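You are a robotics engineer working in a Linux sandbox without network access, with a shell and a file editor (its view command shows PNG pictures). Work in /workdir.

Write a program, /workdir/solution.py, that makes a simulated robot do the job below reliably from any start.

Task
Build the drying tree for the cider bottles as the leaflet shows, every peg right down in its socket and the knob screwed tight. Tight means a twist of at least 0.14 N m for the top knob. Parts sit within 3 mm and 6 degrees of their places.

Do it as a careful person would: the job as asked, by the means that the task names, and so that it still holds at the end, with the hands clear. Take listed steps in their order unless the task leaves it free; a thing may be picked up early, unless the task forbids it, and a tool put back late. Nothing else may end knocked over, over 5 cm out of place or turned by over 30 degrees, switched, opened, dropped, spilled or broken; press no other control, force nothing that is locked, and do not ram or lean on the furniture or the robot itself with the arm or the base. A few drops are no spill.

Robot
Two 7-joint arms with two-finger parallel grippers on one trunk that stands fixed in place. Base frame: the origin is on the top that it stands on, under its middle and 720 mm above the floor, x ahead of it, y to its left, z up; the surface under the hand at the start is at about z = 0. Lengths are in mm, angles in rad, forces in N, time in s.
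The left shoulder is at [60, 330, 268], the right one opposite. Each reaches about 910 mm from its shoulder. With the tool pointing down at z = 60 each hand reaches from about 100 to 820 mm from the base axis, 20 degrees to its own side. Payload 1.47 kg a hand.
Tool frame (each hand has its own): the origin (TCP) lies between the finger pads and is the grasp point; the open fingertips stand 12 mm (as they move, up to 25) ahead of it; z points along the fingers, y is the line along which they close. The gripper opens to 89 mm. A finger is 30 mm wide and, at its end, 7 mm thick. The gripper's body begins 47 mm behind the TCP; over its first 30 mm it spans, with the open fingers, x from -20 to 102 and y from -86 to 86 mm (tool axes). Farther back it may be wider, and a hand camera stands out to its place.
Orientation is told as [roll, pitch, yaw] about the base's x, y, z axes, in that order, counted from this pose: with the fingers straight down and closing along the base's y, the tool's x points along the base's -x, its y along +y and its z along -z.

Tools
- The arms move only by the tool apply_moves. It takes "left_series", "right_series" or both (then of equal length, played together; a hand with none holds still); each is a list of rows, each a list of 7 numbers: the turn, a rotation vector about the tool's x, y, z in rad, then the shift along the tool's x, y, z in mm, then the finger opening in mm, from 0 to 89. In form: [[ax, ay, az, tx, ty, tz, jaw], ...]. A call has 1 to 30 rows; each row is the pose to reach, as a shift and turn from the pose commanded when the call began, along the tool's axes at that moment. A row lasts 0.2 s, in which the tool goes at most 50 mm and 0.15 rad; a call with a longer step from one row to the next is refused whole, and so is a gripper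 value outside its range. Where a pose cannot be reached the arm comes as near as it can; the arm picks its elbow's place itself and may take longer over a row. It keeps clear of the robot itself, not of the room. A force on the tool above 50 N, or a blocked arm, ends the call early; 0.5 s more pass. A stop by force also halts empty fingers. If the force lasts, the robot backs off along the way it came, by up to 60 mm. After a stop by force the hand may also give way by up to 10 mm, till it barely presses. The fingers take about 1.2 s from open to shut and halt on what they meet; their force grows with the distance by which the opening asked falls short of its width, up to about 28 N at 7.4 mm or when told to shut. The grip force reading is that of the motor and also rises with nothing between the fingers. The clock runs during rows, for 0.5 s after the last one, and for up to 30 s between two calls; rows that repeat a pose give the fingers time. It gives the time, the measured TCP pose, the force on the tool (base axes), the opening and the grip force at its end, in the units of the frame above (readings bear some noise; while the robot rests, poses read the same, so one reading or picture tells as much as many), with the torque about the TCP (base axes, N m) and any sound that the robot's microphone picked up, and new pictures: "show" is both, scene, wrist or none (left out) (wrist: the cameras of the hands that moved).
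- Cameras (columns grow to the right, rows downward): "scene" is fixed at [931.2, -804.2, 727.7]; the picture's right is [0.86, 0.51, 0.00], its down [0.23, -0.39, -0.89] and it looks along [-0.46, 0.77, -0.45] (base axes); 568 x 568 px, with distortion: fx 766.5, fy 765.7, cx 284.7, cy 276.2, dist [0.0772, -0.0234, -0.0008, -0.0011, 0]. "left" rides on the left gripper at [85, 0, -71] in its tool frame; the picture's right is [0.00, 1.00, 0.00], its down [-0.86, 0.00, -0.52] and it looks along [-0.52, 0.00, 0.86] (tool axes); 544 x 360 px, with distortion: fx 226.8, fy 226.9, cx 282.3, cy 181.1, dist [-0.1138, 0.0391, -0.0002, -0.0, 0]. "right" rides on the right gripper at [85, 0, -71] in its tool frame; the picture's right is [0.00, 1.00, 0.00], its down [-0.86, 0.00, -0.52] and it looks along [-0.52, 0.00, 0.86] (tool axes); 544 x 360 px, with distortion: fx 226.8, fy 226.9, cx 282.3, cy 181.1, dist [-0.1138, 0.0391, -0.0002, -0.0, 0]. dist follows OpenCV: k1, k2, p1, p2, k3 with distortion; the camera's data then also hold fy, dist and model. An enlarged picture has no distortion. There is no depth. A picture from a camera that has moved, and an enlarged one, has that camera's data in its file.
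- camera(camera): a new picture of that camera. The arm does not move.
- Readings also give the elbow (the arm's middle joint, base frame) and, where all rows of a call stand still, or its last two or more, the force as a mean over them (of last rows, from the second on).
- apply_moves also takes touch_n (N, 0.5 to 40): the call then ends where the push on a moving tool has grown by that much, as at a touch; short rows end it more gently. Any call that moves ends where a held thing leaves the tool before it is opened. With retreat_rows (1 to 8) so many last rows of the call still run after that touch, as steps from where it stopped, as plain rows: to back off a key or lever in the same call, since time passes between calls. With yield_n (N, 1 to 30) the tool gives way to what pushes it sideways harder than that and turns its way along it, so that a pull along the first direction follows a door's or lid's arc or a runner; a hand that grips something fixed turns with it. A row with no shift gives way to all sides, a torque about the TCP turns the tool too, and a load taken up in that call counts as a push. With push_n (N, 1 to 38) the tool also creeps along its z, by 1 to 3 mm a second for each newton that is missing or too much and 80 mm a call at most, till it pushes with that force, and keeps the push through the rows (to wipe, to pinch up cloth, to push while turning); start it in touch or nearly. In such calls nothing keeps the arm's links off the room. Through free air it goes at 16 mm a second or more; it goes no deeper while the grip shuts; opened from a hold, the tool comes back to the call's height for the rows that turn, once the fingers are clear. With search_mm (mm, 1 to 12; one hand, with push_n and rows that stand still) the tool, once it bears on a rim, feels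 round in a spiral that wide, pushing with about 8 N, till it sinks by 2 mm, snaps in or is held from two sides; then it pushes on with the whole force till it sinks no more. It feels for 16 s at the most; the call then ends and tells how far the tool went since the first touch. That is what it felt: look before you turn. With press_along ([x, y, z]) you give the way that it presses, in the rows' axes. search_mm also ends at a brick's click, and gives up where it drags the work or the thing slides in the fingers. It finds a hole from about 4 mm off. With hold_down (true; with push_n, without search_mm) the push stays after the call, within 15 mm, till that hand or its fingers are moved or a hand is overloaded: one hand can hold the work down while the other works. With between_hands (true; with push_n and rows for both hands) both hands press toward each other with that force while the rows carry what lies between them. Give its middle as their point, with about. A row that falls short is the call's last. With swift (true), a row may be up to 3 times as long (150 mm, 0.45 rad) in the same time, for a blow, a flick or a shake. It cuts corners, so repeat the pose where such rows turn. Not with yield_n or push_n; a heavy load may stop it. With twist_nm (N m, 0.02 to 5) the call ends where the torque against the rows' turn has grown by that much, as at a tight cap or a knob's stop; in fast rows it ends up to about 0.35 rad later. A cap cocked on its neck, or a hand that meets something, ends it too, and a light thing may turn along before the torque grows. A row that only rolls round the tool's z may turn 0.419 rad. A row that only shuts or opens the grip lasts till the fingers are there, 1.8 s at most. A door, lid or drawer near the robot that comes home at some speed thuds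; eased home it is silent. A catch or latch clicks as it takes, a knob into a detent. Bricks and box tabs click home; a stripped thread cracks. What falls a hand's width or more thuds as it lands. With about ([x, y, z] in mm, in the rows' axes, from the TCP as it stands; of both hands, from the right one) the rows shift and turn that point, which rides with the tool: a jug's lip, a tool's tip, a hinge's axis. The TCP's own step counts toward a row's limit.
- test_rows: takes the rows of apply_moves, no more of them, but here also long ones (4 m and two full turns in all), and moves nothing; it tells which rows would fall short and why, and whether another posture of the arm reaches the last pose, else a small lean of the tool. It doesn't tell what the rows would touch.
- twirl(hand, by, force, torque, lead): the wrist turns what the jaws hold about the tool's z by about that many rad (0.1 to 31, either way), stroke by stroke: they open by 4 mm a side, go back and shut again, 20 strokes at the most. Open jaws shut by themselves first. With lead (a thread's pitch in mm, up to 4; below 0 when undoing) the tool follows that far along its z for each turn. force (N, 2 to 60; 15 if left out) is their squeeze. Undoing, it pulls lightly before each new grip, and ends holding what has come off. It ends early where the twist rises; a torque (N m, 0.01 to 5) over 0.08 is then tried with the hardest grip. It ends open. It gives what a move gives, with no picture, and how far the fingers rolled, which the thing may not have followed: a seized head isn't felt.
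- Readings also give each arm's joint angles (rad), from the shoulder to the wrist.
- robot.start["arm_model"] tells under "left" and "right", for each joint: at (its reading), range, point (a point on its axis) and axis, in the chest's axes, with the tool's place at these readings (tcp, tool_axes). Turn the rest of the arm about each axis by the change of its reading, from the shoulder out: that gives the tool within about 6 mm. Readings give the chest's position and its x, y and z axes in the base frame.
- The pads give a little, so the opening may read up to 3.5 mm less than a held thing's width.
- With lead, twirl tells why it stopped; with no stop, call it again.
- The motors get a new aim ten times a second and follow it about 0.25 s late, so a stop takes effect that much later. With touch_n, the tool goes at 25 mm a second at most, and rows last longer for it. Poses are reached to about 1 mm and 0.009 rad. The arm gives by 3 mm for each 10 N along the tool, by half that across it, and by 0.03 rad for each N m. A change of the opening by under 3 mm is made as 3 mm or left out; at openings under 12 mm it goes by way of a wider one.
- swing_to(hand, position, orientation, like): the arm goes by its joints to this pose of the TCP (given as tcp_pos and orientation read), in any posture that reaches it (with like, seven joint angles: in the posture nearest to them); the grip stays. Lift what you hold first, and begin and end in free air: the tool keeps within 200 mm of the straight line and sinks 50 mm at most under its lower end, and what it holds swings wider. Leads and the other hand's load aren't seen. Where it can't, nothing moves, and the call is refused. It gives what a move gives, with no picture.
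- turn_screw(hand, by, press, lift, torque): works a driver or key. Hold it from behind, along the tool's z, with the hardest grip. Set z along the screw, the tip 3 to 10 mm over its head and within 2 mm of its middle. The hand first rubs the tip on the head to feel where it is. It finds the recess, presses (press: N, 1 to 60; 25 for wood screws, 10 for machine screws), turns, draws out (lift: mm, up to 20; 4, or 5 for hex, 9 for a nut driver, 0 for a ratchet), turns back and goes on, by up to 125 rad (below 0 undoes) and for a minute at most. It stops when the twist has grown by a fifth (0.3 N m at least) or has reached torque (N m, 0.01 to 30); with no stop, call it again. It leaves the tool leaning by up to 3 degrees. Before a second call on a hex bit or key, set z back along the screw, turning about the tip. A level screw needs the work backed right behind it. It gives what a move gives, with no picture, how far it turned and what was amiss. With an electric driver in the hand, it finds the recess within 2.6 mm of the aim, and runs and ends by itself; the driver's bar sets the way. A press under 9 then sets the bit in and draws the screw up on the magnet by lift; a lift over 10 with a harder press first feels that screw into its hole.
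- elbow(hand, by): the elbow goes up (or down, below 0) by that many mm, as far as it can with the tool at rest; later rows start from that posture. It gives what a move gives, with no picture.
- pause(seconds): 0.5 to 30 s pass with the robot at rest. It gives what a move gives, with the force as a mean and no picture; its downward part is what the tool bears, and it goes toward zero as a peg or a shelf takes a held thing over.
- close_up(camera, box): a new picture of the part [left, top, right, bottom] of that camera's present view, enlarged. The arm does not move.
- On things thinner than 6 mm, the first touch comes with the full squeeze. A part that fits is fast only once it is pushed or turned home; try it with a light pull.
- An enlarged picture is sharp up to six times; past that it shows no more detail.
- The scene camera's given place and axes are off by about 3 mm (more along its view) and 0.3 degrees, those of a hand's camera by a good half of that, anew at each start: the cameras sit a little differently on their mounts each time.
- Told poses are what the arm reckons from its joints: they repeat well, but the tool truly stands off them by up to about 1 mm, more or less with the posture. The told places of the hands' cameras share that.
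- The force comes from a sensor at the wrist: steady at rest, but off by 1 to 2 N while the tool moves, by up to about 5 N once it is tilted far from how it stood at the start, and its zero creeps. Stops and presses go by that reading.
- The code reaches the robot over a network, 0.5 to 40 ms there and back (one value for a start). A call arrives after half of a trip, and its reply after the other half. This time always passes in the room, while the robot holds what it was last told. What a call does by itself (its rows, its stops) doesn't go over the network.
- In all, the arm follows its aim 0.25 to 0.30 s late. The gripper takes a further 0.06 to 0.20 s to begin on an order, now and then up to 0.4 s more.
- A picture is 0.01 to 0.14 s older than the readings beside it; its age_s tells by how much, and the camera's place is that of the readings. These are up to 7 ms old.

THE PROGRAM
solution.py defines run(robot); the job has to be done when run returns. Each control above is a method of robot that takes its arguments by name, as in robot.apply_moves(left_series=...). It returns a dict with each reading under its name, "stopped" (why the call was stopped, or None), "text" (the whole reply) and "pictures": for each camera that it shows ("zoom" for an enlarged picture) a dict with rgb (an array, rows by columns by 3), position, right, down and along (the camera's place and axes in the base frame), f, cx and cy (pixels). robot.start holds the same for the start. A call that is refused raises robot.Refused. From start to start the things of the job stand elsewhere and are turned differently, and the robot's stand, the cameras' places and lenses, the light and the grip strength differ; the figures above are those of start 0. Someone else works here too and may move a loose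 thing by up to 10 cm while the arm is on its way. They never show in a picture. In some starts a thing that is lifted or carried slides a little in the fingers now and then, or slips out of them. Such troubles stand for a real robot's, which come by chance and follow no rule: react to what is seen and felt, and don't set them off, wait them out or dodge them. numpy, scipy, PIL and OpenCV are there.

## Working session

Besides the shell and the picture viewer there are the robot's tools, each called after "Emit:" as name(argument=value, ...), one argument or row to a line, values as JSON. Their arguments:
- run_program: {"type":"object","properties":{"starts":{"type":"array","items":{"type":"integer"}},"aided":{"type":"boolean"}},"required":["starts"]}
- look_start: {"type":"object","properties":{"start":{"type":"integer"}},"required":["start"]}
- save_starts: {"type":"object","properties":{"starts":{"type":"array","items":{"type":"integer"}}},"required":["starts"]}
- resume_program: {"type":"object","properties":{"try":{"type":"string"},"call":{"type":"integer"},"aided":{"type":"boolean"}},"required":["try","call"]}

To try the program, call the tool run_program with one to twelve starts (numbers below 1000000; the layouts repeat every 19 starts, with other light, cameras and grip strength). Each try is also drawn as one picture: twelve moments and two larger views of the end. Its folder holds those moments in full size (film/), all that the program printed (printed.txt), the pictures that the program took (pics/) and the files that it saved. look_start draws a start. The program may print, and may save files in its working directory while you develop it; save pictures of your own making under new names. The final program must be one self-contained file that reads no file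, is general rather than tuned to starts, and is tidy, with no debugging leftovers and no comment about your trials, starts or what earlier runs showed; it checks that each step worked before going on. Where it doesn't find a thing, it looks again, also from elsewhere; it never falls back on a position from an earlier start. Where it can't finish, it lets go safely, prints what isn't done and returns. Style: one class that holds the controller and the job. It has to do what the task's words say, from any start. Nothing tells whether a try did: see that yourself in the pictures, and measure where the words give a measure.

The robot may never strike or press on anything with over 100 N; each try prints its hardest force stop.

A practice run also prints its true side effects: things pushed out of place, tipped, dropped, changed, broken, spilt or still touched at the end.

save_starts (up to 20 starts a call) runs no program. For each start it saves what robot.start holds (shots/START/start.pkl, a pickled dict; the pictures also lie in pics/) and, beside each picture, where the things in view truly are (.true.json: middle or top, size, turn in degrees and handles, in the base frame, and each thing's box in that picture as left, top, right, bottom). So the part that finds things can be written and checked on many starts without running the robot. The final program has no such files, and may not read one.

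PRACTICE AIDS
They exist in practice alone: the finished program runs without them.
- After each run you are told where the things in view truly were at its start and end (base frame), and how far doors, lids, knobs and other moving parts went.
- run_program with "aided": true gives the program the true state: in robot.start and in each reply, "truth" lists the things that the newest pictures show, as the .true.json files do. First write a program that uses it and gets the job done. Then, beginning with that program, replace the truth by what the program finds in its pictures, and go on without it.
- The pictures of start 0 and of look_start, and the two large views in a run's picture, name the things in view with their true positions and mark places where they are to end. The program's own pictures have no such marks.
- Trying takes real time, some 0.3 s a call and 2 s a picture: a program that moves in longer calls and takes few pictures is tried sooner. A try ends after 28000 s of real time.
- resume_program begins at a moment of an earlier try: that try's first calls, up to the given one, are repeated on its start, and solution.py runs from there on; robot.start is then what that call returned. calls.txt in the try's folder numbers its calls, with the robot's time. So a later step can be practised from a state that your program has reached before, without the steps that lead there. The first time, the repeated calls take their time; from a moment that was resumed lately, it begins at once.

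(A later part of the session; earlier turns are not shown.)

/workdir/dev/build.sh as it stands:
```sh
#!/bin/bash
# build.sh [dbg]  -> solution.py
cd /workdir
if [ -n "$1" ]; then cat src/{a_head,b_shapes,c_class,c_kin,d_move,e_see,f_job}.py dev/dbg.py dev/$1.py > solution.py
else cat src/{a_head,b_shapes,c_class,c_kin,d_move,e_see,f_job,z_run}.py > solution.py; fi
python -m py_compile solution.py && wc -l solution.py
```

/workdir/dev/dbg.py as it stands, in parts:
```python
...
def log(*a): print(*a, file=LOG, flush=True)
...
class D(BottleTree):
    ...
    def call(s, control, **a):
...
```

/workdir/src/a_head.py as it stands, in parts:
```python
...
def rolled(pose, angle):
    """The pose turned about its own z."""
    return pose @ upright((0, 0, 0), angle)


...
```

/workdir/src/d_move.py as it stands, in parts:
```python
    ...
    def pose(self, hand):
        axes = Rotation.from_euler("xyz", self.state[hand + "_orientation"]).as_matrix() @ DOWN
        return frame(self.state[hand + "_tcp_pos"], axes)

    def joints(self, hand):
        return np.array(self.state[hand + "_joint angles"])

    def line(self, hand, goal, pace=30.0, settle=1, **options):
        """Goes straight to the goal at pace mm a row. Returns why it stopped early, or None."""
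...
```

```bash
cd /workdir && cat src/f_job.py src/z_run.py dev/dbg.py dev/full.py dev/lib.py dev/t_plan.py dev/mont.py
```

```text
    # ------------------------------------------------------------------ handling parts

    def lose(self, name):
        self.missing.append(self.lowest(name))
        raise RuntimeError(f"the {name} is not where it was")

    def check_load(self, hand):
        for name in self.on(hand):
            if abs(self.state[hand + "_grip_width"] - GRIPS[kind_of(name)][1]) > 4:
                self.note(name, self.where(name), "table")
                raise RuntimeError(f"the {name} slipped out of the {hand} hand")

    def pick_courses(self, name, pose, tilt):
        return [[ahead(pose, up) @ grip_on(name, tilt, roll) for up in (85, 0, 140)] for roll in ROLLS]

    def put_courses(self, name, seats, grip):
        last = palm_on_peg(grip_tilt(grip)) if name in PEGS else grip
        return [[ahead(seat, ENTRY[kind_of(name)] + 35) @ grip, seat @ grip, seat @ last, ahead(seat @ last, -85)]
                for seat in seats]

    def efforts(self, hand, name, poses, putting):
        """For each pose and tilt: the cost of taking the part from there, or of putting it there."""
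        courses = [course for pose in poses for tilt in TILTS for course in (
            self.put_courses(name, [rolled(pose, roll) for roll in ROLLS], grip_on(name, tilt)) if putting
            else self.pick_courses(name, pose, tilt))]
        jaw, self.jaw[hand] = self.jaw[hand], GRIPS[kind_of(name)][2]
        cost = self.postures(hand, courses, name, alone=True)[1]
        self.jaw[hand] = jaw
        return cost.reshape(len(poses), len(TILTS), -1).min(2) + 5 * np.abs(TILTS)

    def choose(self, name, seat, hands=HANDS):
        """The hand and the tilt that suit both where a part is and where it goes."""
        cost = np.array([self.efforts(hand, name, [self.where(name)], False)[0]
                         + self.efforts(hand, name, [seat], True)[0] for hand in hands])
        if cost.min() >= NO_WAY:
            raise RuntimeError(f"the {name} or its place is out of reach")
        hand, tilt = np.unravel_index(cost.argmin(), cost.shape)
        return hands[hand], TILTS[tilt]

    def fetch(self, hand, name, tilt):
        """Picks a part up. It is measured on the way down, in case it has been moved."""
        width, opening = GRIPS[kind_of(name)][1:]
        self.set_jaw(hand, opening)
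        roll = ROLLS[self.approach(hand, self.pick_courses(name, self.where(name), tilt), name)]
        grip = grip_on(name, tilt, roll)
        for up in (85, 45):
            self.move(hand, ahead(self.where(name), up) @ grip)
            if not self.sight(hand, name):
                self.lose(name)
        self.move(hand, ahead(self.where(name), 40) @ grip, settle=0)
        self.move(hand, self.where(name) @ grip, pace=5, touch_n=6)
        if abs(self.set_jaw(hand, 0) - width) > 3:
            raise RuntimeError(f"the fingers missed the {name}")
        self.note(name, rolled(self.where(name), roll * (name in PEGS)), hand)
        self.parts[name] = hand, shifted(self.parts[name][1], -Y * place(self.parts[name][1], Z * GRIPS[kind_of(name)][0]))
        self.move(hand, shifted(self.pose(hand), 35 * self.where(name)[:3, 2]), pace=10, settle=0)
        self.move(hand, shifted(self.pose(hand), 105 * Z))

    def bring(self, hand, name, base, seats):
        """Lines the held part up just over one of the seats on the base, and returns that seat."""
        for _ in range(3):
            grip, last = inverse(self.parts[name][1]), self.where(base)
            courses = self.put_courses(name, [last @ seat for seat in seats], grip)
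            chosen = self.approach(hand, courses, name)
            self.move(hand, courses[chosen][0])
            seat = seats[chosen]
            for _ in range(4):
                view = self.zoom(hand, [name, base], 10)
                self.measure_load(view, hand)
                if not self.measure(view, base) or distance(last, self.where(base)) > 12:
                    break
                off = (inverse(self.where(base) @ seat) @ self.where(name))[:3, 3] - ENTRY[kind_of(name)] * Z
                self.move(hand, ahead(self.where(base) @ seat, ENTRY[kind_of(name)] + 8) @ inverse(self.parts[name][1]))
                if np.linalg.norm(off[:2]) < 2.5 and off[2] < 15:
                    return self.where(base) @ seat
            self.move(hand, courses[chosen][0])
            self.inspect(hand, base)
        raise RuntimeError(f"can't line up the {name} with the {base}")

    def lower(self, hand, name, seat, push):
        """Takes the held part down to its seat till it pushes so hard. Returns how far it is still to go."""
        self.line(hand, ahead(seat, -2 - push / 3) @ inverse(self.parts[name][1]), pace=2, touch_n=push)
        return (inverse(seat) @ self.where(name))[2, 3]

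    def insert(self, hand, name, seat, push):
        """Lowers the held part, and feels round for the way in if it lands on the rim. Returns how far it is still to go."""
        rim = ENTRY[kind_of(name)] - 5
        if self.lower(hand, name, seat, push) > rim:
            self.line(hand, self.pose(hand), push_n=push, search_mm=4, press_along=(-self.parts[name][1][:3, 2]).tolist())
        short = (inverse(seat) @ self.where(name))[2, 3]
        if short > rim:
            raise RuntimeError(f"the {name} does not go into its place")
        return short

    def release(self, hand, name, holder, pose):
        """Lets go of a part that sits at this pose and draws the hand back."""
        self.note(name, pose, holder)
        self.set_jaw(hand, GRIPS[kind_of(name)][2])
        self.move(hand, ahead(self.pose(hand), -85))

    def set_down(self, hand, name):
        """Stands the held tier or knob on a free part of the table."""
        dish = self.where("dish")[:3, 3]
        spots = np.array([dish + share * (pose[:3, 3] - dish) for pose in self.ground.values()
                          for share in (0.6, 0.7, 0.8, 0.9, 1.0)]) * (1, 1, 0)
        room = gap_to_capsules(spots + 20 * Z, self.capsules("hull", [name])) - shape_of(name)["size"]
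        spots = spots[(room > 15) & (np.linalg.norm(spots - dish, axis=1) > 140)]
        spots = spots[self.efforts(hand, name, [frame(spot) for spot in spots], False)[:, 0].argsort()[:3]]
        seats, grip = [upright(spot, roll) for spot in spots for roll in ROLLS], inverse(self.parts[name][1])
        seat = seats[self.approach(hand, [[ahead(seat, up) @ grip for up in (85, 0)] for seat in seats], name)]
        self.move(hand, ahead(seat, 25) @ grip)
        self.lower(hand, name, seat, 4)
        self.release(hand, name, "table", seat)

    # ------------------------------------------------------------------ the job

    def holding(self, names):
        """The hand that holds one of these parts, and which; or None twice."""
        return next(((self.parts[name][0], name) for name in names if self.parts[name][0] in HANDS), (None, None))

    def put_tier(self, name):
        """Sets a tier on its spigot."""
        (base, seat), hand = SEATS[name], self.holding([name])[0]
        if not hand:
            hand, tilt = self.choose(name, self.where(base) @ seat)
            self.fetch(hand, name, tilt)
        seat = self.bring(hand, name, base, [rolled(seat, k * SIXTH) for k in range(6)])
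        if self.insert(hand, name, seat, 10) > 4:
            raise RuntimeError(f"the {name} tier does not go on its spigot")
        self.release(hand, name, base, seat)
        if not self.measure(self.zoom(hand, [name]), name, 6, rise=10) or abs(self.where(name)[2, 3] - seat[2, 3]) > 2.5:
            raise RuntimeError(f"the {name} tier is not right down")

    def put_peg(self, tier):
        """Sets a peg in a socket with the fingers and presses it home with the palm."""
        hand, peg = self.holding(PEGS)
        sockets = self.free_sockets(tier)
        if not hand:
            peg, k, hand = self.next_peg(tier)
            self.fetch(hand, peg, self.choose(peg, self.where(tier) @ socket_seat(k), [hand])[1])
            sockets = [k]
        seat = self.bring(hand, peg, tier, [rolled(socket_seat(k), roll) for k in sockets for roll in ROLLS])
        short, tilt = self.insert(hand, peg, seat, 12), grip_tilt(inverse(self.parts[peg][1]))
        self.note(peg, seat, tier)
        self.set_jaw(hand, 24)
        self.press_home(hand, peg, seat, tilt, max(short, 0))

    def press_home(self, hand, peg, seat, tilt, short):
        """Presses on a peg's top with the palm, and feels how far it still stands out."""
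        palm = palm_on_peg(tilt)

        def height():
            return (inverse(seat) @ self.pose(hand) @ inverse(palm))[2, 3]

        self.move(hand, ahead(seat, short + 25) @ palm, settle=0)
        for _ in range(3):
            self.line(hand, ahead(seat, -6) @ palm, pace=3, touch_n=10)
            self.line(hand, self.pose(hand), settle=9, push_n=38, press_along=(-palm[2, :3]).tolist())
            self.line(hand, ahead(seat, max(height(), 0) + 6) @ palm, pace=5)
            self.line(hand, ahead(seat, -6) @ palm, pace=1, touch_n=2.5)
            short = height()
            if short < 2:
                break
        self.move(hand, ahead(seat @ palm, -85))
        if abs(short) > 3:
            raise RuntimeError(f"the {peg} is not right down in its socket")

    def put_knob(self):
        """Screws the knob onto the green tier's stud."""
        seat, hand = SEATS["knob"][1], self.holding(["knob"])[0]
        if not hand:
            hand, tilt = self.choose("knob", self.where("green") @ seat)
            self.fetch(hand, "knob", tilt)
        if abs(grip_tilt(inverse(self.parts["knob"][1]))) > 0.1:
            self.set_down(hand, "knob")
            self.fetch(hand, "knob", 0.0)
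        seat = self.bring(hand, "knob", "green", [rolled(seat, roll) for roll in ROLLS])
        self.lower(hand, "knob", seat, 4)
        self.note("knob", seat, "green")
        for _ in range(6):
            reply = self.call("twirl", hand=hand, by=20, force=20, torque=0.22, lead=THREAD_PITCH)
            if "torque asked" in reply["text"]:
                break
        self.release(hand, "knob", "green", seat)
        if not self.measure(self.zoom(hand, ["knob"]), "knob", 6, rise=10) or abs(self.where("knob")[2, 3] - seat[2, 3]) > 2.5:
            raise RuntimeError("the knob is not right down")

    def next_peg(self, tier):
        """Shares the loose pegs out to the free sockets. Returns the hardest job on this tier: peg, socket, hand."""
        pegs = [peg for peg in PEGS if self.parts[peg][0] not in ("red", "green")]
        sockets = [(name, k) for name in ("red", "green") for k in self.free_sockets(name)]
        taking = np.array([[self.efforts(hand, peg, [self.where(peg)], False)[0] for peg in pegs] for hand in HANDS])
        parts, putting = dict(self.parts), []
        for name, k in sockets:
            if name != tier:
                self.parts.update(green=SEATS["green"], knob=SEATS["knob"])
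            putting.append([self.efforts(hand, pegs[0], [self.where(name) @ socket_seat(k)], True)[0] for hand in HANDS])
        self.parts = parts
        cost = (taking[:, :, None] + np.swapaxes(putting, 0, 1)[:, None]).min(3)
        cost[HANDS.index(self.at_work)] -= 0.5
        pairs = [(i, j) for i, j in zip(*linear_sum_assignment(cost.min(0))) if sockets[j][0] == tier]
        i, j = max(pairs, key=lambda pair: cost[(slice(None), *pair)].min())
        return pegs[i], sockets[j][1], HANDS[cost[:, i, j].argmin()]

    def free_sockets(self, tier):
        taken = [self.parts[peg][1] for peg in self.on(tier) if peg in PEGS]
        return [k for k in range(6) if all(distance(socket_seat(k), peg) > 10 for peg in taken)]

    def get_ready(self):
        for hand in HANDS:
            self.calibrate(hand)
        self.inspect("right", "dish")

    def back_out(self):
        """Takes the hand at work back to where it went in."""
        hand = self.at_work
        if self.way_out is not None:
            if not self.on(hand) and not self.jaw[hand]:
                self.set_jaw(hand, min(89.0, self.state[hand + "_grip_width"] + 24))
            self.line(hand, self.way_out, pace=15)

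    def attempt(self, step, *arguments):
        """Does a step, trying afresh after a setback. Says whether it is done."""
        for tried in range(5):
            try:
                if tried:
                    self.back_out()
                self.find([self.at_work] if self.at_work else HANDS)
                step(*arguments)
                return True
            except (RuntimeError, self.robot.Refused) as setback:
                print("Setback:", setback)
        return False

    def build(self):
        steps = [("finding the parts", self.get_ready), ("the red tier", self.put_tier, "red"),
                 *[("the red tier's pegs", self.put_peg, "red")] * 6, ("the green tier", self.put_tier, "green"),
                 ("the knob", self.put_knob), *[("the green tier's pegs", self.put_peg, "green")] * 6]
        for i, (_, *step) in enumerate(steps):
            if not self.attempt(*step):
                print("Not done:", ", ".join(dict.fromkeys(step[0] for step in steps[i:])))
                return


def run(robot):
    BottleTree(robot).build()


import pickle, time, os
LOG = open('log.txt', 'w')
np.set_printoptions(suppress=True, precision=2, linewidth=220)
def log(*a): print(*a, file=LOG, flush=True)
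TRUE = {'dish': 'drip dish', 'red': 'red tier', 'green': 'green tier', 'knob': 'top knob', 'peg': 'bottle peg'}
class D(BottleTree):
    n = 0; views = 0; keep = True
    def __init__(s, robot, state=None):
        if 'left' not in robot.start['pictures'] or 'right' not in robot.start['pictures']:
            robot.start['pictures'] = {h: robot.camera(camera=h)['pictures'][h] for h in HANDS}
        BottleTree.__init__(s, robot)
        if state: s.__dict__.update(pickle.load(open('/workdir/runs/' + state, 'rb')))
    def call(s, control, **a):
        s.n += 1
        try: r = BottleTree.call(s, control, **a)
        except s.robot.Refused as e: log(s.n, 'REFUSED', control, str(e)[:300]); raise
        h = a.get('hand') or ('left' if 'left_series' in a else 'right')
        if control not in ('camera', 'close_up'):
            extra = [l.replace('the force on the tool changed by as much as was asked', 'TOUCH').split('; the commanded pose')[0] for l in r['text'].split('\n') if l and not l.startswith(('left', 'right', 'chest', 't:'))]
            log(f'  {s.n}', r['t'], control[:5], h[0], {k: v for k, v in a.items() if 'series' not in k and k not in ('hand', 'like', 'orientation', 'position', 'press_along')} or '',
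                r[h + '_tcp_pos'], r[h + '_orientation'], 'F', r[h + '_contact_force'], 'w', r[h + '_grip_width'], r[h + '_grasp_force'], str(extra)[:400] if extra else '')
        return r
    def err(s, name):
        k = kind_of(name); T = [t for t in s.state.get('truth') or [] if t['name'] == TRUE.get(k)]
        if not T: return ''
        mid = {'dish': 35, 'red': 67.5, 'green': 62.5, 'knob': 18, 'peg': 60}[k]; p = s.where(name); c = place(p, Z * mid)
        t = min(T, key=lambda t: np.linalg.norm(c - t['centre']))
        y = '' if k == 'peg' else '%.1f' % np.degrees(wrap(yaw_of(p) - np.radians(t['yaw'] + 30 * (k == 'dish')), SIXTH / (1 + (k == 'knob'))))
        return f"err {c - t['centre']} yaw {y} tilt {np.degrees(tilt_of(p)):.1f}/{t['tilt']}"
    def save(s, view, name, form=None):
        if not s.keep: return
        s.views += 1
        im = (view['image'] * 255).astype(np.uint8); im = cv2.resize(im, None, fx=2, fy=2, interpolation=cv2.INTER_CUBIC)
        pts = outline(form or shape_of(name), s.where(name), view['eye'], s.screens(view, name))[0]
        for u in project(view, pts): cv2.circle(im, tuple(int(x) for x in np.round((u + .5) * 2 - .5)), 1, (255, 255, 0), -1)
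        cv2.imwrite(f'v{s.n:03d}_{name.replace(" ", "")}.jpg', im[..., ::-1], [cv2.IMWRITE_JPEG_QUALITY, 80])
    def measure(s, view, name, span=14.0, form=None, rise=1.5):
        old = s.where(name); ok = BottleTree.measure(s, view, name, span, form, rise); p = s.where(name)
        log(f'  {s.n} measure', name, ok, 'share %.2f' % SHARES[-1], p[:3, 3], 'yaw %.1f' % np.degrees(yaw_of(p)), 'moved', p[:3, 3] - old[:3, 3], s.err(name)); s.save(view, name, form); return ok
    def measure_lean(s, view, peg):
        BottleTree.measure_lean(s, view, peg); log(f'  {s.n} lean', peg, 'share %.2f' % SHARES[-1], s.err(peg)); s.save(view, peg)
    def measure_load(s, view, hand):
        name = s.on(hand)[0]; old = s.parts[name][1]; ok = BottleTree.measure_load(s, view, hand); d = s.parts[name][1] @ inverse(old)
        log(f'  {s.n} load', name, ok, 'shares', np.array(SHARES[-2:]), 'slid', d[:3, 3], np.degrees(Rotation.from_matrix(d[:3, :3]).as_rotvec()), s.err(name)); s.save(view, name); return ok
    def travel(s, hand, courses, joints, cost):
        i = BottleTree.travel(s, hand, courses, joints, cost); log('  travel', hand, 'cost %.1f' % cost[i], 'posture off', abs(s.joints(hand) - joints[i, 0]).max().round(2)); return i
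SHARES = []
_fit = fit
def fit(*a):
    r = _fit(*a); SHARES.append(r[1]); return r
def _wrap(name):
    f = getattr(BottleTree, name)
    def g(s, *a, **k):
        log(f'{s.n} t={s.state["t"]} {name}', *[x for x in a if not isinstance(x, np.ndarray) and not isinstance(x, list)])
        if name in ('put_tier', 'put_peg', 'put_knob'): pickle.dump({k: getattr(s, k) for k in ('jaw', 'mount', 'missing', 'parts', 'ground', 'at_work', 'arms', 'lens')} if 0 else {k: getattr(s, k) for k in ('jaw', 'mount', 'missing', 'parts', 'ground', 'at_work')}, open(f'state{s.n:03d}.pkl', 'wb'))
        try: r = f(s, *a, **k)
        except RuntimeError as e: log(f'{s.n} FAIL in {name}:', e); raise
        if name == 'calibrate': log('mount', s.mount[a[0]][:3, 3], 1e3 * Rotation.from_matrix(s.mount[a[0]][:3, :3]).as_rotvec())
        if name in ('lower', 'insert'): log('  short %.1f' % r)
        return r
    setattr(D, name, g)
for _n in 'find calibrate inspect put_tier put_peg put_knob fetch bring insert lower release set_down press_home'.split(): _wrap(_n)
def run(robot):
    j = D(robot); t0 = time.process_time()
    try: j.build()
    except RuntimeError as e: print('FAILED', e)
    print('calls', j.n, 't', j.state['t'], 'cpu %.0f' % (time.process_time() - t0))
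import pickle,json,time,sys,glob,os
ORDER='a_head b_shapes c_class c_kin d_move e_see f_job'.split()
exec(compile(''.join(open(f'/workdir/src/{n}.py').read() for n in ORDER),'lib_src','exec'))
sys.path.insert(0,'/workdir/dev'); from mont import mont
np.set_printoptions(suppress=True,precision=2,linewidth=200)
class Rb:
    class Refused(Exception): pass
def truth_of(i):
    T={}
    for cam in('scene','left','right'):
        for t in json.load(open(f'/workdir/shots/{i}/pics/000_{cam}.true.json'))['things']: T[t['name'],tuple(t['centre'])]=t
    return list(T.values())
def true_poses(T):
    out={}
    for n,m in(('dish','drip dish'),('red','red tier'),('green','green tier'),('knob','top knob')):
        for t in T:
            if t['name']==m: out[n]=upright((*t['centre'][:2],t['foot_top_z'][0]),np.radians(t['yaw']+(30 if n=='dish' else 0)))
    pegs=[t for t in T if t['name']=='bottle peg']
    if len(pegs)==12:
        pegs.sort(key=lambda t:t['centre'][0]+2*t['centre'][1])
        for k in(0,1):
            g=pegs[6*k:6*k+6]; out[f'rack {k}']=upright(np.mean([t['centre'] for t in g],0)*(1,1,0),np.radians(g[0]['yaw']))
    return out
def mk(i,cls=None):
    r=Rb(); r.start=pickle.load(open(f'/workdir/shots/{i}/start.pkl','rb')); return (cls or BottleTree)(r)
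def draw(view,pts,s=2,col=(255,255,0),im=None):
    if im is None: im=cv2.resize((view['image']*255).astype(np.uint8),None,fx=s,fy=s,interpolation=cv2.INTER_CUBIC)
    for u in project(view,pts): cv2.circle(im,tuple(int(x) for x in np.round((u+.5)*s-.5)),1,col,-1)
    return im
exec(open('dev/lib.py').read())
class S(BottleTree):
    notes=None
    def setq(s,h,q):
        T=s.tool_at(h,q)[0]; s.state[h+'_joint angles']=q; s.state[h+'_tcp_pos']=T[:3,3]; s.state[h+'_orientation']=Rotation.from_matrix(T[:3,:3]@DOWN).as_euler('xyz')
    def call(s,c,**a):
        s.n+=1
        if c=='swing_to': s.setq(a['hand'],np.array(a['like'])); s.sw+=1
        if c=='apply_moves':
            h='left' if 'left_series' in a else 'right'; P=s.pose(h); q=s.joints(h)[None]
            r=np.array(a[h+'_series'][-1]); q,ok=s.solve(h,(P@frame(r[3:6],turn(r[:3])))[None],q,15); s.setq(h,q[0])
            s.state[h+'_grip_width']=r[6] if r[6] else s.w
        return dict(stopped='torque' if c=='twirl' else None)
    def zoom(s,*a,**k): return dict(axes=np.eye(3))
    def measure(s,*a,**k): return True
    measure_load=measure_lean=measure
    def calibrate(s,hand):
        above = s.where("dish")[:3, 3] * (1, 1, 0) + 230 * Z
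        courses = [[frame(above, turn(Z * (roll + by)) @ DOWN) for by in (0, 1.6, 3.2)] for roll in ROLLS]
        for pose in courses[s.approach(hand, courses)]: s.move(hand, pose)
    def fetch(s,h,n,t): s.w=GRIPS[kind_of(n)][1]; s.notes.append(f'{h[0].upper()}{n.replace("peg ","")}'+(f'/{t}' if t else '')); BottleTree.fetch(s,h,n,t)
    def lower(s,h,n,seat,push): s.move(h,seat@inverse(s.parts[n][1])); return 0
    def press_home(s,h,peg,seat,tilt,short): s.move(h,seat@palm_on_peg(tilt)); s.move(h,ahead(seat@palm_on_peg(tilt),-85))
    def travel(s,h,courses,joints,cost):
        try: i=BottleTree.travel(s,h,courses,joints,cost)
        except RuntimeError:
            k=cost.argmin(); print('travel',h,np.sort(cost)[:5],joints[k],courses[k][0][:3,3],s.clearance(h,np.vstack([s.joints(h),joints[k]]))); raise
        if cost[i]>4: s.notes.append(f'[{cost[i]:.0f}]')
        return i
for i in map(int,sys.argv[1:]):
    j=mk(i,S); j.notes=[]; j.n=j.sw=0; P=true_poses(truth_of(i))
    if len(P)<6: P=true_poses(pickle.load(open(f'tmp/truth{i}.pkl','rb')))
    for n,p in P.items(): j.note(n,p); j.ground[n]=p
    j.missing=[]; t0=time.time()
    try: j.build(); r='ok'
    except RuntimeError as e:
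        import traceback; r=repr(e)+str([(f.name,f.lineno) for f in traceback.extract_tb(e.__traceback__)][1:])+str([j.joints(h) for h in HANDS])
    print(i,r,'%.0fs'%(time.time()-t0),j.n,j.sw,' '.join(j.notes),flush=True)
import sys,pickle
from PIL import Image
def mont(ims,cols,out,scale=1):
    ims=[Image.fromarray(i) if not isinstance(i,Image.Image) else i for i in ims]
    if scale!=1: ims=[i.resize((int(i.size[0]*scale),int(i.size[1]*scale)),Image.LANCZOS) for i in ims]
    W=max(i.size[0] for i in ims);H=max(i.size[1] for i in ims)
    m=Image.new('RGB',(W*cols,H*((len(ims)+cols-1)//cols)))
    for j,i in enumerate(ims): m.paste(i,((j%cols)*W,(j//cols)*H))
    m.save(out)
if __name__=='__main__':
    ims=[]
    for f in sys.argv[3:]:
        if f.endswith('.pkl'):
            d=pickle.load(open(f,'rb')); ims.append(d.get('zoom',d['pic'])['rgb'])
        else: ims.append(Image.open(f).convert('RGB'))
    mont(ims,int(sys.argv[2]),sys.argv[1])
```

```bash
cd /workdir && ls runs runs/013_start2 | head -80; grep -n "" runs/013_start2/log.txt | sed -n '150,235p' | cut -c1-230
```

```text
runs:
002_start1
003_start13
004_start12
005_start18
006_start18
007_start18
008_start18
009_start2
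010_start0
010_start11
010_start13
010_start4
011_start2
012_start2
013_start10
013_start13
013_start18
013_start2
014_start13
015_start13
016_start13

runs/013_start2:
calls.txt
film
film.png
log.txt
pics
printed.txt
solution.py
state044.pkl
state066.pkl
state095.pkl
state124.pkl
state156.pkl
state185.pkl
state214.pkl
state243.pkl
state264.pkl
state290.pkl
state315.pkl
state343.pkl
state372.pkl
state401.pkl
state428.pkl
v002_dish.jpg
v003_green.jpg
v004_knob.jpg
v005_rack0.jpg
v010_red.jpg
v013_rack1.jpg
v017_dish.jpg
v019_dish.jpg
v021_dish.jpg
v023_dish.jpg
v025_dish.jpg
v033_dish.jpg
v035_dish.jpg
v037_dish.jpg
v039_dish.jpg
v041_dish.jpg
v043_dish.jpg
v044_dish.jpg
v049_red.jpg
v051_red.jpg
v059_dish.jpg
v059_red.jpg
v061_dish.jpg
v061_red.jpg
v066_red.jpg
v072_peg8.jpg
v072_rack1.jpg
v074_peg8.jpg
v074_rack1.jpg
v084_peg8.jpg
v084_red.jpg
v086_peg8.jpg
v086_red.jpg
v100_peg11.jpg
150:  106 161.9 apply r  [167.4, -14.7, 146.4] [0.002, 0.003, -1.672] F [-0.1, 0.2, 0.3] w 12.0 28.1 
151:  107 163.5 apply r  [167.2, -14.7, 251.8] [0.002, 0.003, -1.672] F [-0.1, 0.0, 0.0] w 12.0 28.0 
152:107 t=163.5 bring right peg 11 red
153:  108 164.9 swing l  [475.3, 516.2, 435.6] [0.178, 0.209, -3.03] F [0.2, 0.3, 0.1] w 23.6 0.1 
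154:  109 166.7 swing l  [362.1, 499.9, 368.2] [0.44, -0.352, 3.075] F [-0.2, 0.0, 0.1] w 23.6 0.0 
155:  110 168.7 swing l  [300.1, 570.4, 420.4] [-0.004, 0.004, -2.356] F [-0.2, 0.1, -0.2] w 23.6 0.1 
156:  travel left cost -41.0 posture off 0.08
157:  111 170.4 swing r  [225.3, 155.9, 210.3] [0.549, -0.29, -1.533] F [0.3, 0.1, 0.1] w 12.0 27.7 
158:  travel right cost 1.0 posture off 0.09
159:  112 171.3 apply r  [224.0, 155.6, 210.4] [0.548, -0.29, -1.532] F [0.0, 0.4, 0.2] w 12.0 27.7 
160:  113 load peg 11 True shares [0.67 0.72] slid [ 1.2  -0.5  -1.06] [ 0.07 -0.46 -0.01] err [-2.12  1.44 -0.5 ] yaw  tilt 35.2/35
161:  113 measure red True share 0.90 [339.35 108.12  49.28] yaw 36.9 moved [-1.5   1.16 -0.95] err [-2.38  0.95 -1.22] yaw -0.1 tilt 0.3/0
162:  114 172.8 apply r  [238.8, 150.2, 187.1] [0.543, -0.274, -1.513] F [0.4, 0.6, -0.1] w 12.0 28.3 
163:  115 load peg 11 True shares [0.82 0.78] slid [ 0.14 -0.16 -0.52] [-0.19  0.   -0.01] err [-2.67  2.26  0.31] yaw  tilt 34.7/35
164:  115 measure red True share 0.89 [339.6  108.01  49.37] yaw 37.0 moved [ 0.25 -0.11  0.08] err [-2.22  0.89 -1.13] yaw -0.0 tilt 0.2/0
165:  116 174.3 apply r  [240.0, 149.7, 187.4] [0.543, -0.283, -1.524] F [0.3, 0.5, -0.1] w 12.0 27.7 
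166:116 t=174.3 insert right peg 11 12
167:116 t=174.3 lower right peg 11 12
168:  117 179.3 apply r {'touch_n': 12} [256.0, 143.9, 159.1] [0.543, -0.279, -1.519] F [0.9, 0.3, -0.9] w 12.0 27.6 ['stopped in row 22 (right hand): TOUCH']
169:  short 3.0
170:  short 3.0
171:  118 180.7 apply r  [255.9, 143.9, 160.0] [0.544, -0.279, -1.519] F [0.2, 0.7, 0.2] w 23.6 0.1 
172:118 t=180.7 press_home right peg 11 0.01013452376752401 3.0460795729526495
173:  119 181.4 apply r  [258.5, 142.9, 155.3] [0.545, -0.277, -1.527] F [0.3, 0.8, 0.2] w 23.6 0.0 
174:  120 184.6 apply r {'touch_n': 10} [273.0, 139.2, 131.5] [0.538, -0.279, -1.519] F [-4.7, 2.5, 8.2] w 23.6 0.1 
175:  121 187.1 apply r {'push_n': 38} [273.7, 146.1, 127.5] [0.543, -0.253, -1.503] F [-20.1, 7.7, 31.0] w 23.6 0.0 
176:  122 188.5 apply r  [274.7, 135.0, 131.1] [0.536, -0.288, -1.522] F [-14.7, 8.9, 22.6] w 23.6 0.0 
177:  123 189.9 apply r {'touch_n': 2.5} [274.3, 136.1, 131.5] [0.539, -0.278, -1.522] F [-0.9, 0.8, 2.2] w 23.6 0.0 ['stopped in row 4 (right hand): TOUCH']
178:  124 191.2 apply r  [228.9, 154.2, 201.4] [0.537, -0.279, -1.522] F [0.0, 0.6, 0.2] w 23.6 0.0 
179:124 t=191.2 find
180:124 t=191.2 put_peg red
181:124 t=191.2 fetch left peg 5 0.0
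182:  125 197.9 apply l  [300.4, 570.2, 420.0] [-0.002, 0.002, -2.358] F [-0.1, 0.1, -0.2] w 35.5 0.1 
183:  126 199.8 swing r  [506.6, -139.0, 452.2] [0.365, 0.309, -2.541] F [0.5, 0.3, 0.5] w 23.6 0.1 
184:  127 201.0 swing r  [461.5, -347.1, 476.9] [0.188, 0.299, -3.079] F [-0.2, 0.4, 0.2] w 23.6 0.1 
185:  128 202.9 swing r  [300.1, -570.4, 420.0] [0.0, -0.002, 2.354] F [0.0, 0.1, 0.3] w 23.6 0.0 
186:  travel right cost -45.0 posture off 0.03
187:  129 205.1 swing l  [555.6, 288.3, 269.8] [0.089, 0.114, 3.018] F [-0.4, -0.1, 0.6] w 35.5 0.1 
188:  130 206.7 swing l  [579.5, 338.8, 216.8] [-0.11, 0.056, 3.123] F [-0.3, 0.2, -0.3] w 35.5 0.1 
189:  131 208.5 swing l  [593.1, 333.0, 196.8] [0.0, 0.0, 3.058] F [0.0, 0.1, 0.4] w 35.5 0.0 
190:  travel left cost 1.6 posture off 0.0
191:  132 209.5 apply l  [593.0, 333.2, 196.7] [0.0, 0.0, 3.058] F [-0.1, 0.1, 0.1] w 35.5 0.0 
192:  133 measure rack 0 True share 0.69 [557.3  289.01  -0.61] yaw 25.4 moved [ 0.33  1.72 -1.45] 
193:  133 lean peg 5 share 0.75 err [-1.61  0.05 -0.56] yaw  tilt 0.2/0
194:  134 210.9 apply l  [593.3, 335.5, 155.7] [0.0, -0.002, 3.066] F [0.1, 0.1, -0.1] w 35.5 0.0 
195:  135 measure rack 0 True share 0.93 [557.97 289.25  -0.15] yaw 25.4 moved [0.67 0.24 0.46] 
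196:  135 lean peg 5 share 0.76 err [-1.12  0.06 -0.18] yaw  tilt 0.1/0
197:  136 211.9 apply l  [593.8, 334.3, 150.6] [0.0, -0.001, 3.058] F [0.0, 0.0, -0.1] w 35.5 0.1 
198:  137 214.2 apply l {'touch_n': 6} [593.5, 334.8, 110.8] [0.0, -0.001, 3.058] F [-0.1, 0.0, -0.1] w 35.5 0.0 
199:  138 215.8 apply l  [593.4, 334.8, 111.0] [-0.001, 0.007, 3.058] F [0.1, 0.1, 0.4] w 12.0 28.0 
200:  139 217.1 apply l  [593.9, 335.1, 145.7] [-0.002, 0.005, 3.058] F [-0.3, 0.2, -0.5] w 12.0 27.6 
201:  140 218.7 apply l  [594.2, 335.3, 251.1] [-0.002, 0.005, 3.058] F [-0.2, 0.1, 0.0] w 12.0 28.3 
202:140 t=218.7 bring left peg 5 red
203:  141 221.1 swing l  [249.3, -7.6, 539.7] [0.125, 0.461, -3.063] F [0.1, 0.3, -0.1] w 12.0 27.7 
204:  142 222.5 swing l  [104.2, -79.1, 366.7] [0.246, 0.307, -3.126] F [0.3, 0.2, -0.1] w 12.0 28.2 
205:  143 224.9 swing l  [239.7, 32.4, 209.1] [-0.541, -0.293, 1.772] F [-0.1, 0.3, 0.0] w 12.0 27.2 
206:  travel left cost 1.0 posture off 0.01
207:  144 225.9 apply l  [238.5, 32.5, 210.0] [-0.541, -0.285, 1.764] F [0.1, 0.3, 0.1] w 12.0 28.0 
208:  145 load peg 5 True shares [0.72 0.7 ] slid [ 0.24  0.84 -0.27] [-0.28  0.24  0.01] err [-0.67  1.    0.38] yaw  tilt 34.5/35
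209:  145 measure red True share 0.86 [340.62 106.96  49.94] yaw 37.1 moved [ 1.02 -1.05  0.57] err [-1.39  0.13 -0.56] yaw 0.1 tilt 0.1/0
210:  146 227.5 apply l  [253.1, 40.4, 187.5] [-0.552, -0.29, 1.773] F [0.0, 0.5, 0.2] w 12.0 27.5 
211:  147 load peg 5 True shares [0.78 0.78] slid [ 0.04  0.17 -0.15] [ 0.18 -0.14  0.01] err [-0.91  0.3   0.3 ] yaw  tilt 35.4/35
212:  147 measure red True share 0.88 [340.6  106.8   50.04] yaw 37.2 moved [-0.02 -0.16  0.1 ] err [-1.44 -0.11 -0.46] yaw 0.2 tilt 0.1/0
213:  148 229.0 apply l  [253.3, 41.5, 188.1] [-0.541, -0.283, 1.772] F [0.0, 0.3, -0.1] w 12.0 27.8 
214:148 t=229.0 insert left peg 5 12
215:148 t=229.0 lower left peg 5 12
216:  149 234.0 apply l {'touch_n': 12} [270.3, 52.1, 158.2] [-0.541, -0.288, 1.77] F [-4.8, -1.2, 8.0] w 12.0 28.2 
217:  short -0.2
218:  short -0.2
219:  150 235.8 apply l  [270.3, 52.2, 158.3] [-0.541, -0.291, 1.771] F [0.0, 0.3, 0.1] w 23.6 0.1 
220:150 t=235.8 press_home left peg 5 0.004801471098588906 0
221:  151 236.5 apply l  [273.2, 57.1, 148.6] [-0.55, -0.283, 1.775] F [-0.3, 0.5, 0.3] w 23.6 0.0 
222:  152 239.1 apply l {'touch_n': 10} [284.4, 61.6, 131.3] [-0.544, -0.278, 1.775] F [-4.0, -2.5, 7.4] w 23.6 0.0 
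223:  153 241.6 apply l {'push_n': 38} [288.1, 55.6, 129.8] [-0.548, -0.255, 1.761] F [-18.3, -10.5, 31.9] w 23.6 0.1 
224:  154 243.0 apply l  [283.3, 65.7, 131.9] [-0.541, -0.295, 1.784] F [-10.2, -8.9, 20.0] w 23.6 0.1 
225:  155 244.1 apply l {'touch_n': 2.5} [283.3, 64.9, 132.3] [-0.543, -0.292, 1.78] F [-1.3, -0.3, 2.6] w 23.6 0.0 ['stopped in row 3 (left hand): TOUCH']
226:  156 245.5 apply l  [244.2, 34.6, 201.6] [-0.543, -0.288, 1.779] F [0.0, 0.4, 0.0] w 23.6 0.0 
227:156 t=245.5 find
228:156 t=245.5 put_peg red
229:156 t=245.5 fetch left peg 2 0.0
230:  157 251.2 apply l  [244.2, 34.5, 201.6] [-0.543, -0.288, 1.779] F [-0.1, 0.3, 0.0] w 35.5 0.0 
231:  158 252.6 swing l  [348.7, -85.8, 289.2] [-0.206, 0.26, 2.166] F [-0.2, 0.5, -0.1] w 35.5 0.1 
232:  159 253.9 swing l  [492.3, -6.4, 419.6] [-0.009, 0.543, 2.679] F [0.2, 0.2, 0.4] w 35.5 0.1 
233:  160 255.2 swing l  [569.1, 266.7, 195.4] [0.0, -0.002, 3.058] F [0.0, 0.0, 0.1] w 35.5 0.1 
234:  travel left cost 1.6 posture off 0.02
235:  161 256.3 apply l  [569.2, 265.1, 196.2] [0.002, -0.002, 3.066] F [-0.2, -0.1, -0.1] w 35.5 0.0 
```

View /workdir/start0/pics/000_scene.png

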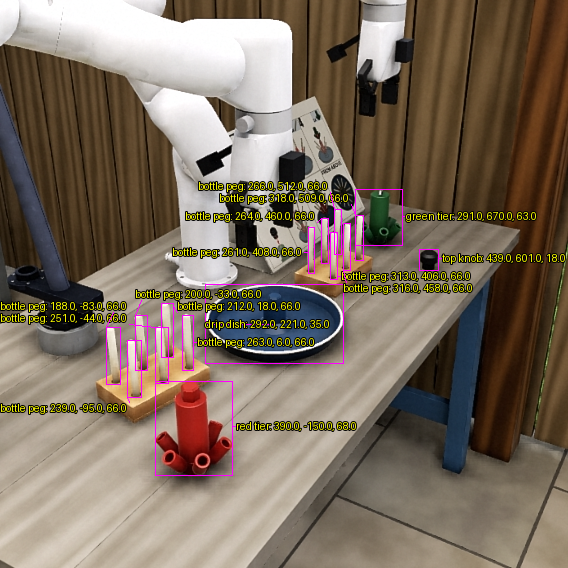

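View /workdir/runs/013_start2/film.png

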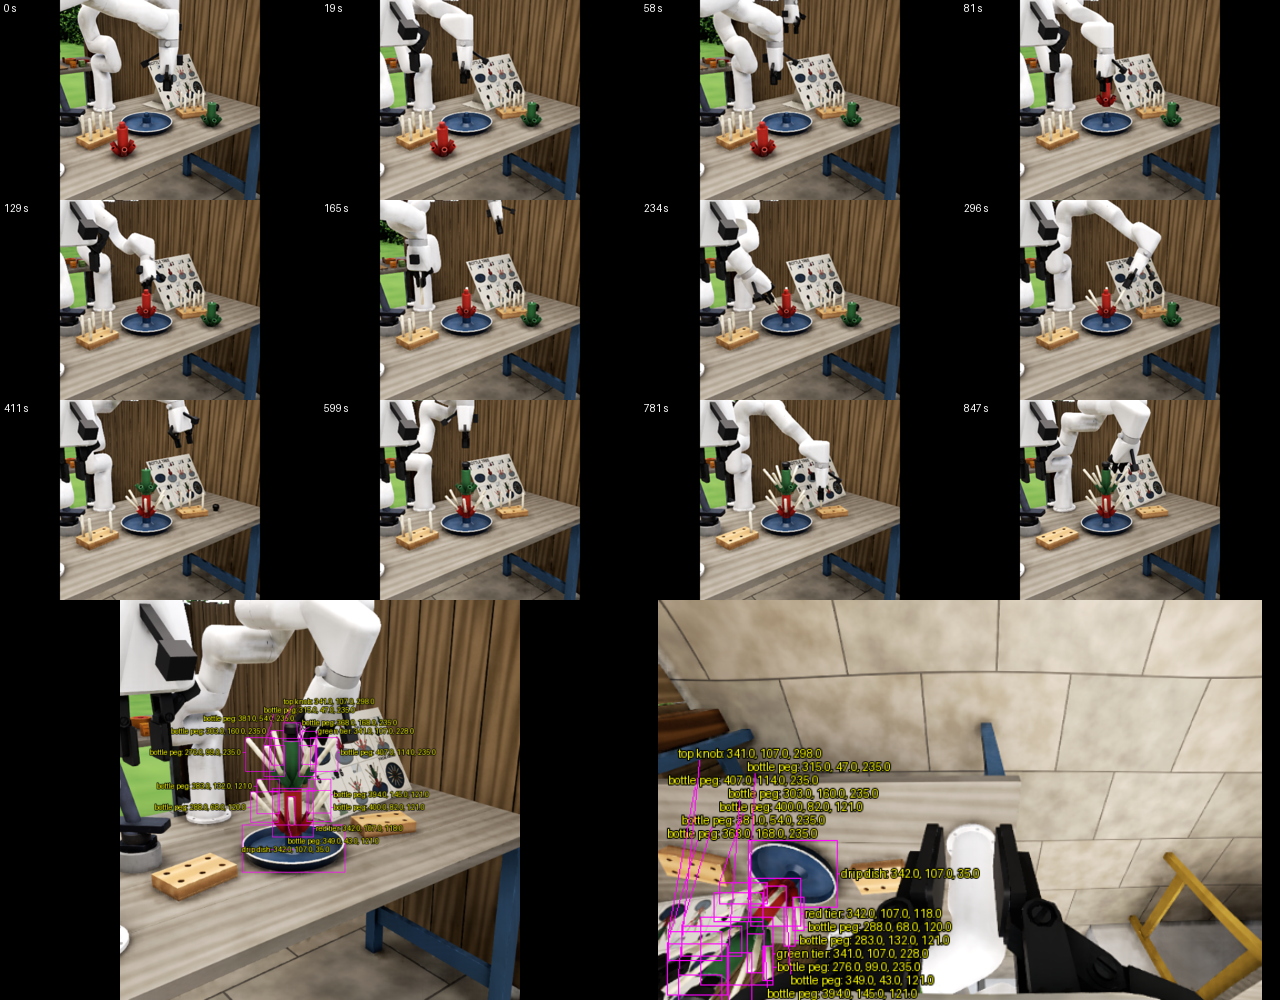

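```bash
cd /workdir && grep -n "" runs/013_start2/log.txt | sed -n '/put_knob/,/put_peg green/p' | cut -c1-520; grep -c . runs/013_start2/calls.txt; sed -n '280,291p' runs/013_start2/calls.txt | cut -c1-200
```

```text
394:264 t=407.2 put_knob
395:264 t=407.2 fetch left knob 0.0
396:  265 409.3 apply l  [340.2, 108.7, 350.1] [-0.005, -0.002, 2.211] F [0.3, 0.1, -0.1] w 70.5 0.0 
397:  266 411.2 swing l  [508.7, 179.0, 401.4] [-0.16, 0.18, 2.396] F [0.0, 0.1, 0.0] w 70.5 0.0 
398:  267 413.2 swing l  [643.8, 280.7, 312.7] [-0.091, 0.195, 2.778] F [0.0, 0.2, -0.3] w 70.5 0.1 
399:  268 414.6 swing l  [693.7, 365.4, 123.8] [0.002, 0.0, -3.13] F [0.0, -0.2, 0.2] w 70.5 0.1 
400:  travel left cost 0.2 posture off 0.01
401:  269 416.3 apply l  [693.7, 365.8, 123.5] [0.0, 0.002, -3.13] F [0.2, 0.6, -0.1] w 70.5 0.0 
402:  270 measure knob True share 0.88 [693.7  367.25   0.16] yaw -14.0 moved [-0.1   1.59 -0.26] err [-1.29  0.25  0.16] yaw 0.0 tilt 0.0/0
403:  271 417.6 apply l  [694.1, 367.5, 82.6] [0.002, -0.002, -3.121] F [0.1, 0.1, -0.1] w 70.5 0.0 
404:  272 measure knob True share 0.89 [693.93 366.85  -0.01] yaw -14.1 moved [ 0.23 -0.4  -0.17] err [-1.05 -0.15 -0.01] yaw -0.1 tilt 0.1/0
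405:  273 418.4 apply l  [694.4, 366.7, 78.5] [-0.009, -0.002, -3.129] F [0.2, 0.3, 0.2] w 70.5 0.1 
406:  274 421.0 apply l {'touch_n': 6} [693.3, 366.6, 37.7] [0.0, -0.002, -3.121] F [0.2, 0.2, -0.1] w 70.5 0.1 
407:  275 422.8 apply l  [693.3, 366.5, 37.9] [0.0, -0.002, -3.121] F [0.2, 0.2, 0.2] w 36.5 27.9 
408:  276 424.1 apply l  [693.6, 366.7, 73.2] [0.0, -0.002, -3.121] F [-0.2, 0.1, -0.6] w 36.5 28.0 
409:  277 425.7 apply l  [693.4, 366.8, 178.2] [0.0, -0.002, -3.121] F [0.1, 0.4, -0.4] w 36.5 27.7 
410:277 t=425.7 bring left knob green
411:  278 427.8 swing l  [338.7, 107.6, 363.0] [0.0, 0.002, 2.478] F [0.2, 0.2, -0.5] w 36.5 27.9 
412:  travel left cost 0.8 posture off 0.0
413:  279 428.7 apply l  [340.6, 107.7, 363.3] [0.007, -0.005, 2.47] F [0.2, 0.1, -0.5] w 36.5 27.3 
414:  280 load knob True shares [0.82 0.82] slid [ 0.55  0.9  -0.04] [ 0.02 -0.18 -0.07] err [-1.19  0.22 -0.58] yaw 0.4 tilt 0.6/1
415:  280 measure green True share 0.87 [340.45 107.22 165.34] yaw -53.5 moved [0.5  0.07 0.02] err [-1.62  0.18 -0.16] yaw -0.5 tilt 0.1/0
416:  281 430.2 apply l  [339.8, 108.6, 336.3] [-0.004, 0.006, 2.48] F [0.0, 0.1, -0.3] w 36.5 28.3 
417:  282 load knob True shares [0.8 0.8] slid [-0.09 -0.22  0.16] [-0.12 -0.14  0.1 ] err [-1.66  0.39  0.27] yaw -0.2 tilt 0.2/0
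418:  282 measure green True share 0.88 [340.57 107.33 165.12] yaw -53.5 moved [ 0.12  0.11 -0.22] err [-1.55  0.3  -0.38] yaw -0.5 tilt 0.1/0
419:  283 431.6 apply l  [339.7, 108.6, 336.3] [-0.004, 0.004, 2.47] F [0.1, 0.0, -0.5] w 36.5 27.8 
420:283 t=431.6 lower left knob 4
421:  284 433.7 apply l {'touch_n': 4} [339.7, 108.8, 327.1] [-0.002, 0.004, 2.472] F [-0.1, 0.2, 0.3] w 36.5 28.1 ['stopped in row 8 (left hand): TOUCH']
422:  short 8.9
423:  285 501.3 twirl l {'by': 20, 'force': 20, 'torque': 0.22, 'lead': 1.5} [341.4, 106.8, 322.9] [0.0, -0.005, -1.564] F [-0.2, 0.0, -0.4] w 54.3 0.2 ['the left forearm leant on something, up to 13 N', 'fingers rolled: 19.722', 'strokes: 7']
424:  286 566.2 twirl l {'by': 20, 'force': 20, 'torque': 0.22, 'lead': 1.5} [341.6, 107.8, 320.2] [-0.012, -0.019, -1.394] F [-0.2, 0.1, -0.2] w 54.3 0.1 ['the left forearm leant on something, up to 8 N', 'fingers rolled: 15.533', 'strokes: 6']
425:  287 591.6 twirl l {'by': 20, 'force': 20, 'torque': 0.22, 'lead': 1.5} [342.6, 108.5, 320.2] [-0.016, 0.007, 0.108] F [-0.3, 0.3, -0.6] w 54.3 0.0 ['fingers rolled: 2.443', 'strokes: 3', 'stopped: the twist at the wrist rose to the torque asked for']
426:287 t=591.6 release left knob green
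427:  288 592.9 apply l  [342.6, 108.5, 320.2] [-0.016, 0.007, 0.108] F [-0.2, 0.1, -0.6] w 70.5 0.0 
428:  289 594.3 apply l  [342.1, 109.5, 405.4] [-0.018, 0.007, 0.108] F [-0.1, 0.1, -0.7] w 70.5 0.0 
429:  290 measure knob True share 0.91 [340.44 107.56 279.76] yaw -59.1 moved [ 0.1   0.27 -0.36] err [-1.52  0.55 -0.24] yaw -0.1 tilt 0.1/0
430:290 t=594.3 find
431:290 t=594.3 put_peg green
455
280 428.8 s close_up
281 430.2 s apply_moves
282 430.2 s close_up
283 431.6 s apply_moves
284 433.7 s apply_moves
285 501.3 s twirl
286 566.2 s twirl
287 591.6 s twirl
288 592.9 s apply_moves
289 594.3 s apply_moves
290 594.3 s close_up
291 599.2 s apply_moves
```

```bash
cd /workdir && ls runs/013_start2/film runs/013_start2/pics | head -40; cat runs/013_start2/printed.txt | head -20; grep -n "twirl" runs/013_start10/log.txt | cut -c1-300; grep -n "leant" runs/*/log.txt | cut -c1-200
```

```text
runs/013_start2/film:
00_0s.png
01_19s.png
02_58s.png
03_81s.png
04_129s.png
05_165s.png
06_234s.png
07_296s.png
08_411s.png
09_599s.png
10_781s.png
11_847s.png

runs/013_start2/pics:
000_left.json
000_left.png
000_right.json
000_right.png
000_scene.json
000_scene.png
001_left.json
001_left.png
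002_zoom.json
002_zoom.png
003_zoom.json
003_zoom.png
004_zoom.json
004_zoom.png
005_zoom.json
005_zoom.png
006_right.json
006_right.png
007_scene.json
007_scene.png
009_right.json
009_right.png
010_zoom.json
010_zoom.png
012_right.json
calls 455 t 847.4 cpu 73
440:  296 522.2 twirl l {'by': 20, 'force': 20, 'torque': 0.22, 'lead': 1.5} [426.3, 74.8, 321.7] [0.002, 0.0, -0.063] F [-0.3, 0.1, -0.2] w 54.5 0.1 ['fingers rolled: 18.5', 'strokes: 7']
441:  297 587.2 twirl l {'by': 20, 'force': 20, 'torque': 0.22, 'lead': 1.5} [425.0, 75.6, 317.9] [0.0, 0.005, -0.064] F [-0.2, 0.1, 0.1] w 54.5 0.1 ['fingers rolled: 15.708', 'strokes: 6']
442:  298 623.5 twirl l {'by': 20, 'force': 20, 'torque': 0.22, 'lead': 1.5} [425.4, 75.2, 316.9] [-0.007, -0.002, -2.805] F [-0.7, 0.1, -0.1] w 54.5 0.2 ['fingers rolled: 3.718', 'strokes: 4', 'stopped: the twist at the wrist rose to the torque asked for']
runs/013_start2/log.txt:423:  285 501.3 twirl l {'by': 20, 'force': 20, 'torque': 0.22, 'lead': 1.5} [341.4, 106.8, 322.9] [0.0, -0.005, -1.564] F [-0.2, 0.0, -0.4] w 54.3 0.2 ['the left forearm leant
runs/013_start2/log.txt:424:  286 566.2 twirl l {'by': 20, 'force': 20, 'torque': 0.22, 'lead': 1.5} [341.6, 107.8, 320.2] [-0.012, -0.019, -1.394] F [-0.2, 0.1, -0.2] w 54.3 0.1 ['the left forearm le
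```

```bash
cd /workdir && python dev/mont.py tmp/m.png 2 runs/013_start2/film/08_411s.png runs/013_start2/film/09_599s.png && python -c "
from PIL import Image; print(Image.open('tmp/m.png').size)"
```

```text
(1280, 400)
```

View /workdir/tmp/m.png

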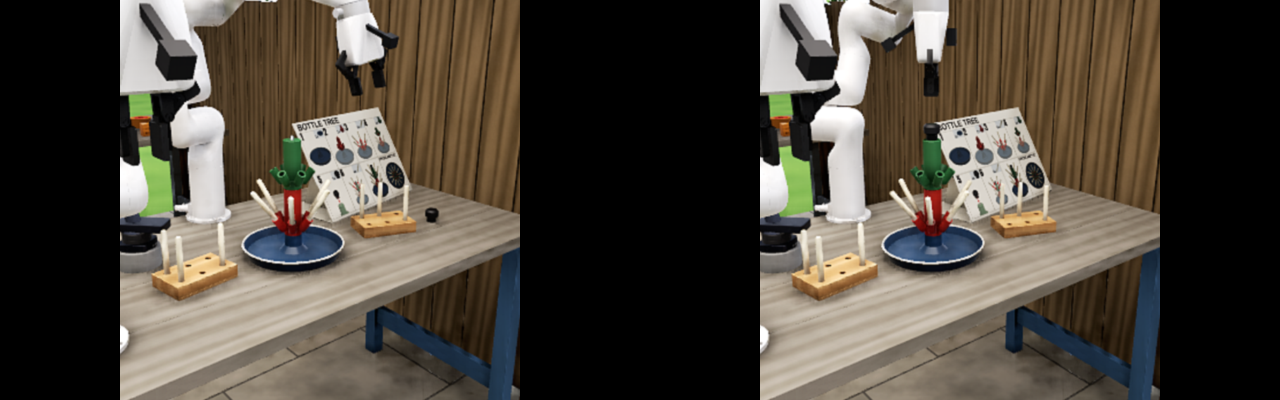

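```bash
cd /workdir && cat > dev/x3.py <<'EOF'
def run(robot):
    j = D(robot, state='013_start2/state290.pkl'); j.jaw['left'] = 0
    def show(): log('   q', j.joints('left'), 'elbow', j.state['left_elbow'], 'R', j.joints('right'), j.state['right_elbow'], j.state['right_tcp_pos'])
    show()
    for i in range(3):
        r = j.call('twirl', hand='left', by=2.8, force=20, torque=0.22, lead=1.5); show(); log(r['text'])
    j.call('camera', camera='scene')
    j.jaw['left'] = 60
    for k in range(8):
        j.line('left', rolled(j.pose('left'), -0.8 if k < 4 else 0.8)); show()
    j.call('camera', camera='scene')
EOF
dev/build.sh x3
```

```text
1249 solution.py
```

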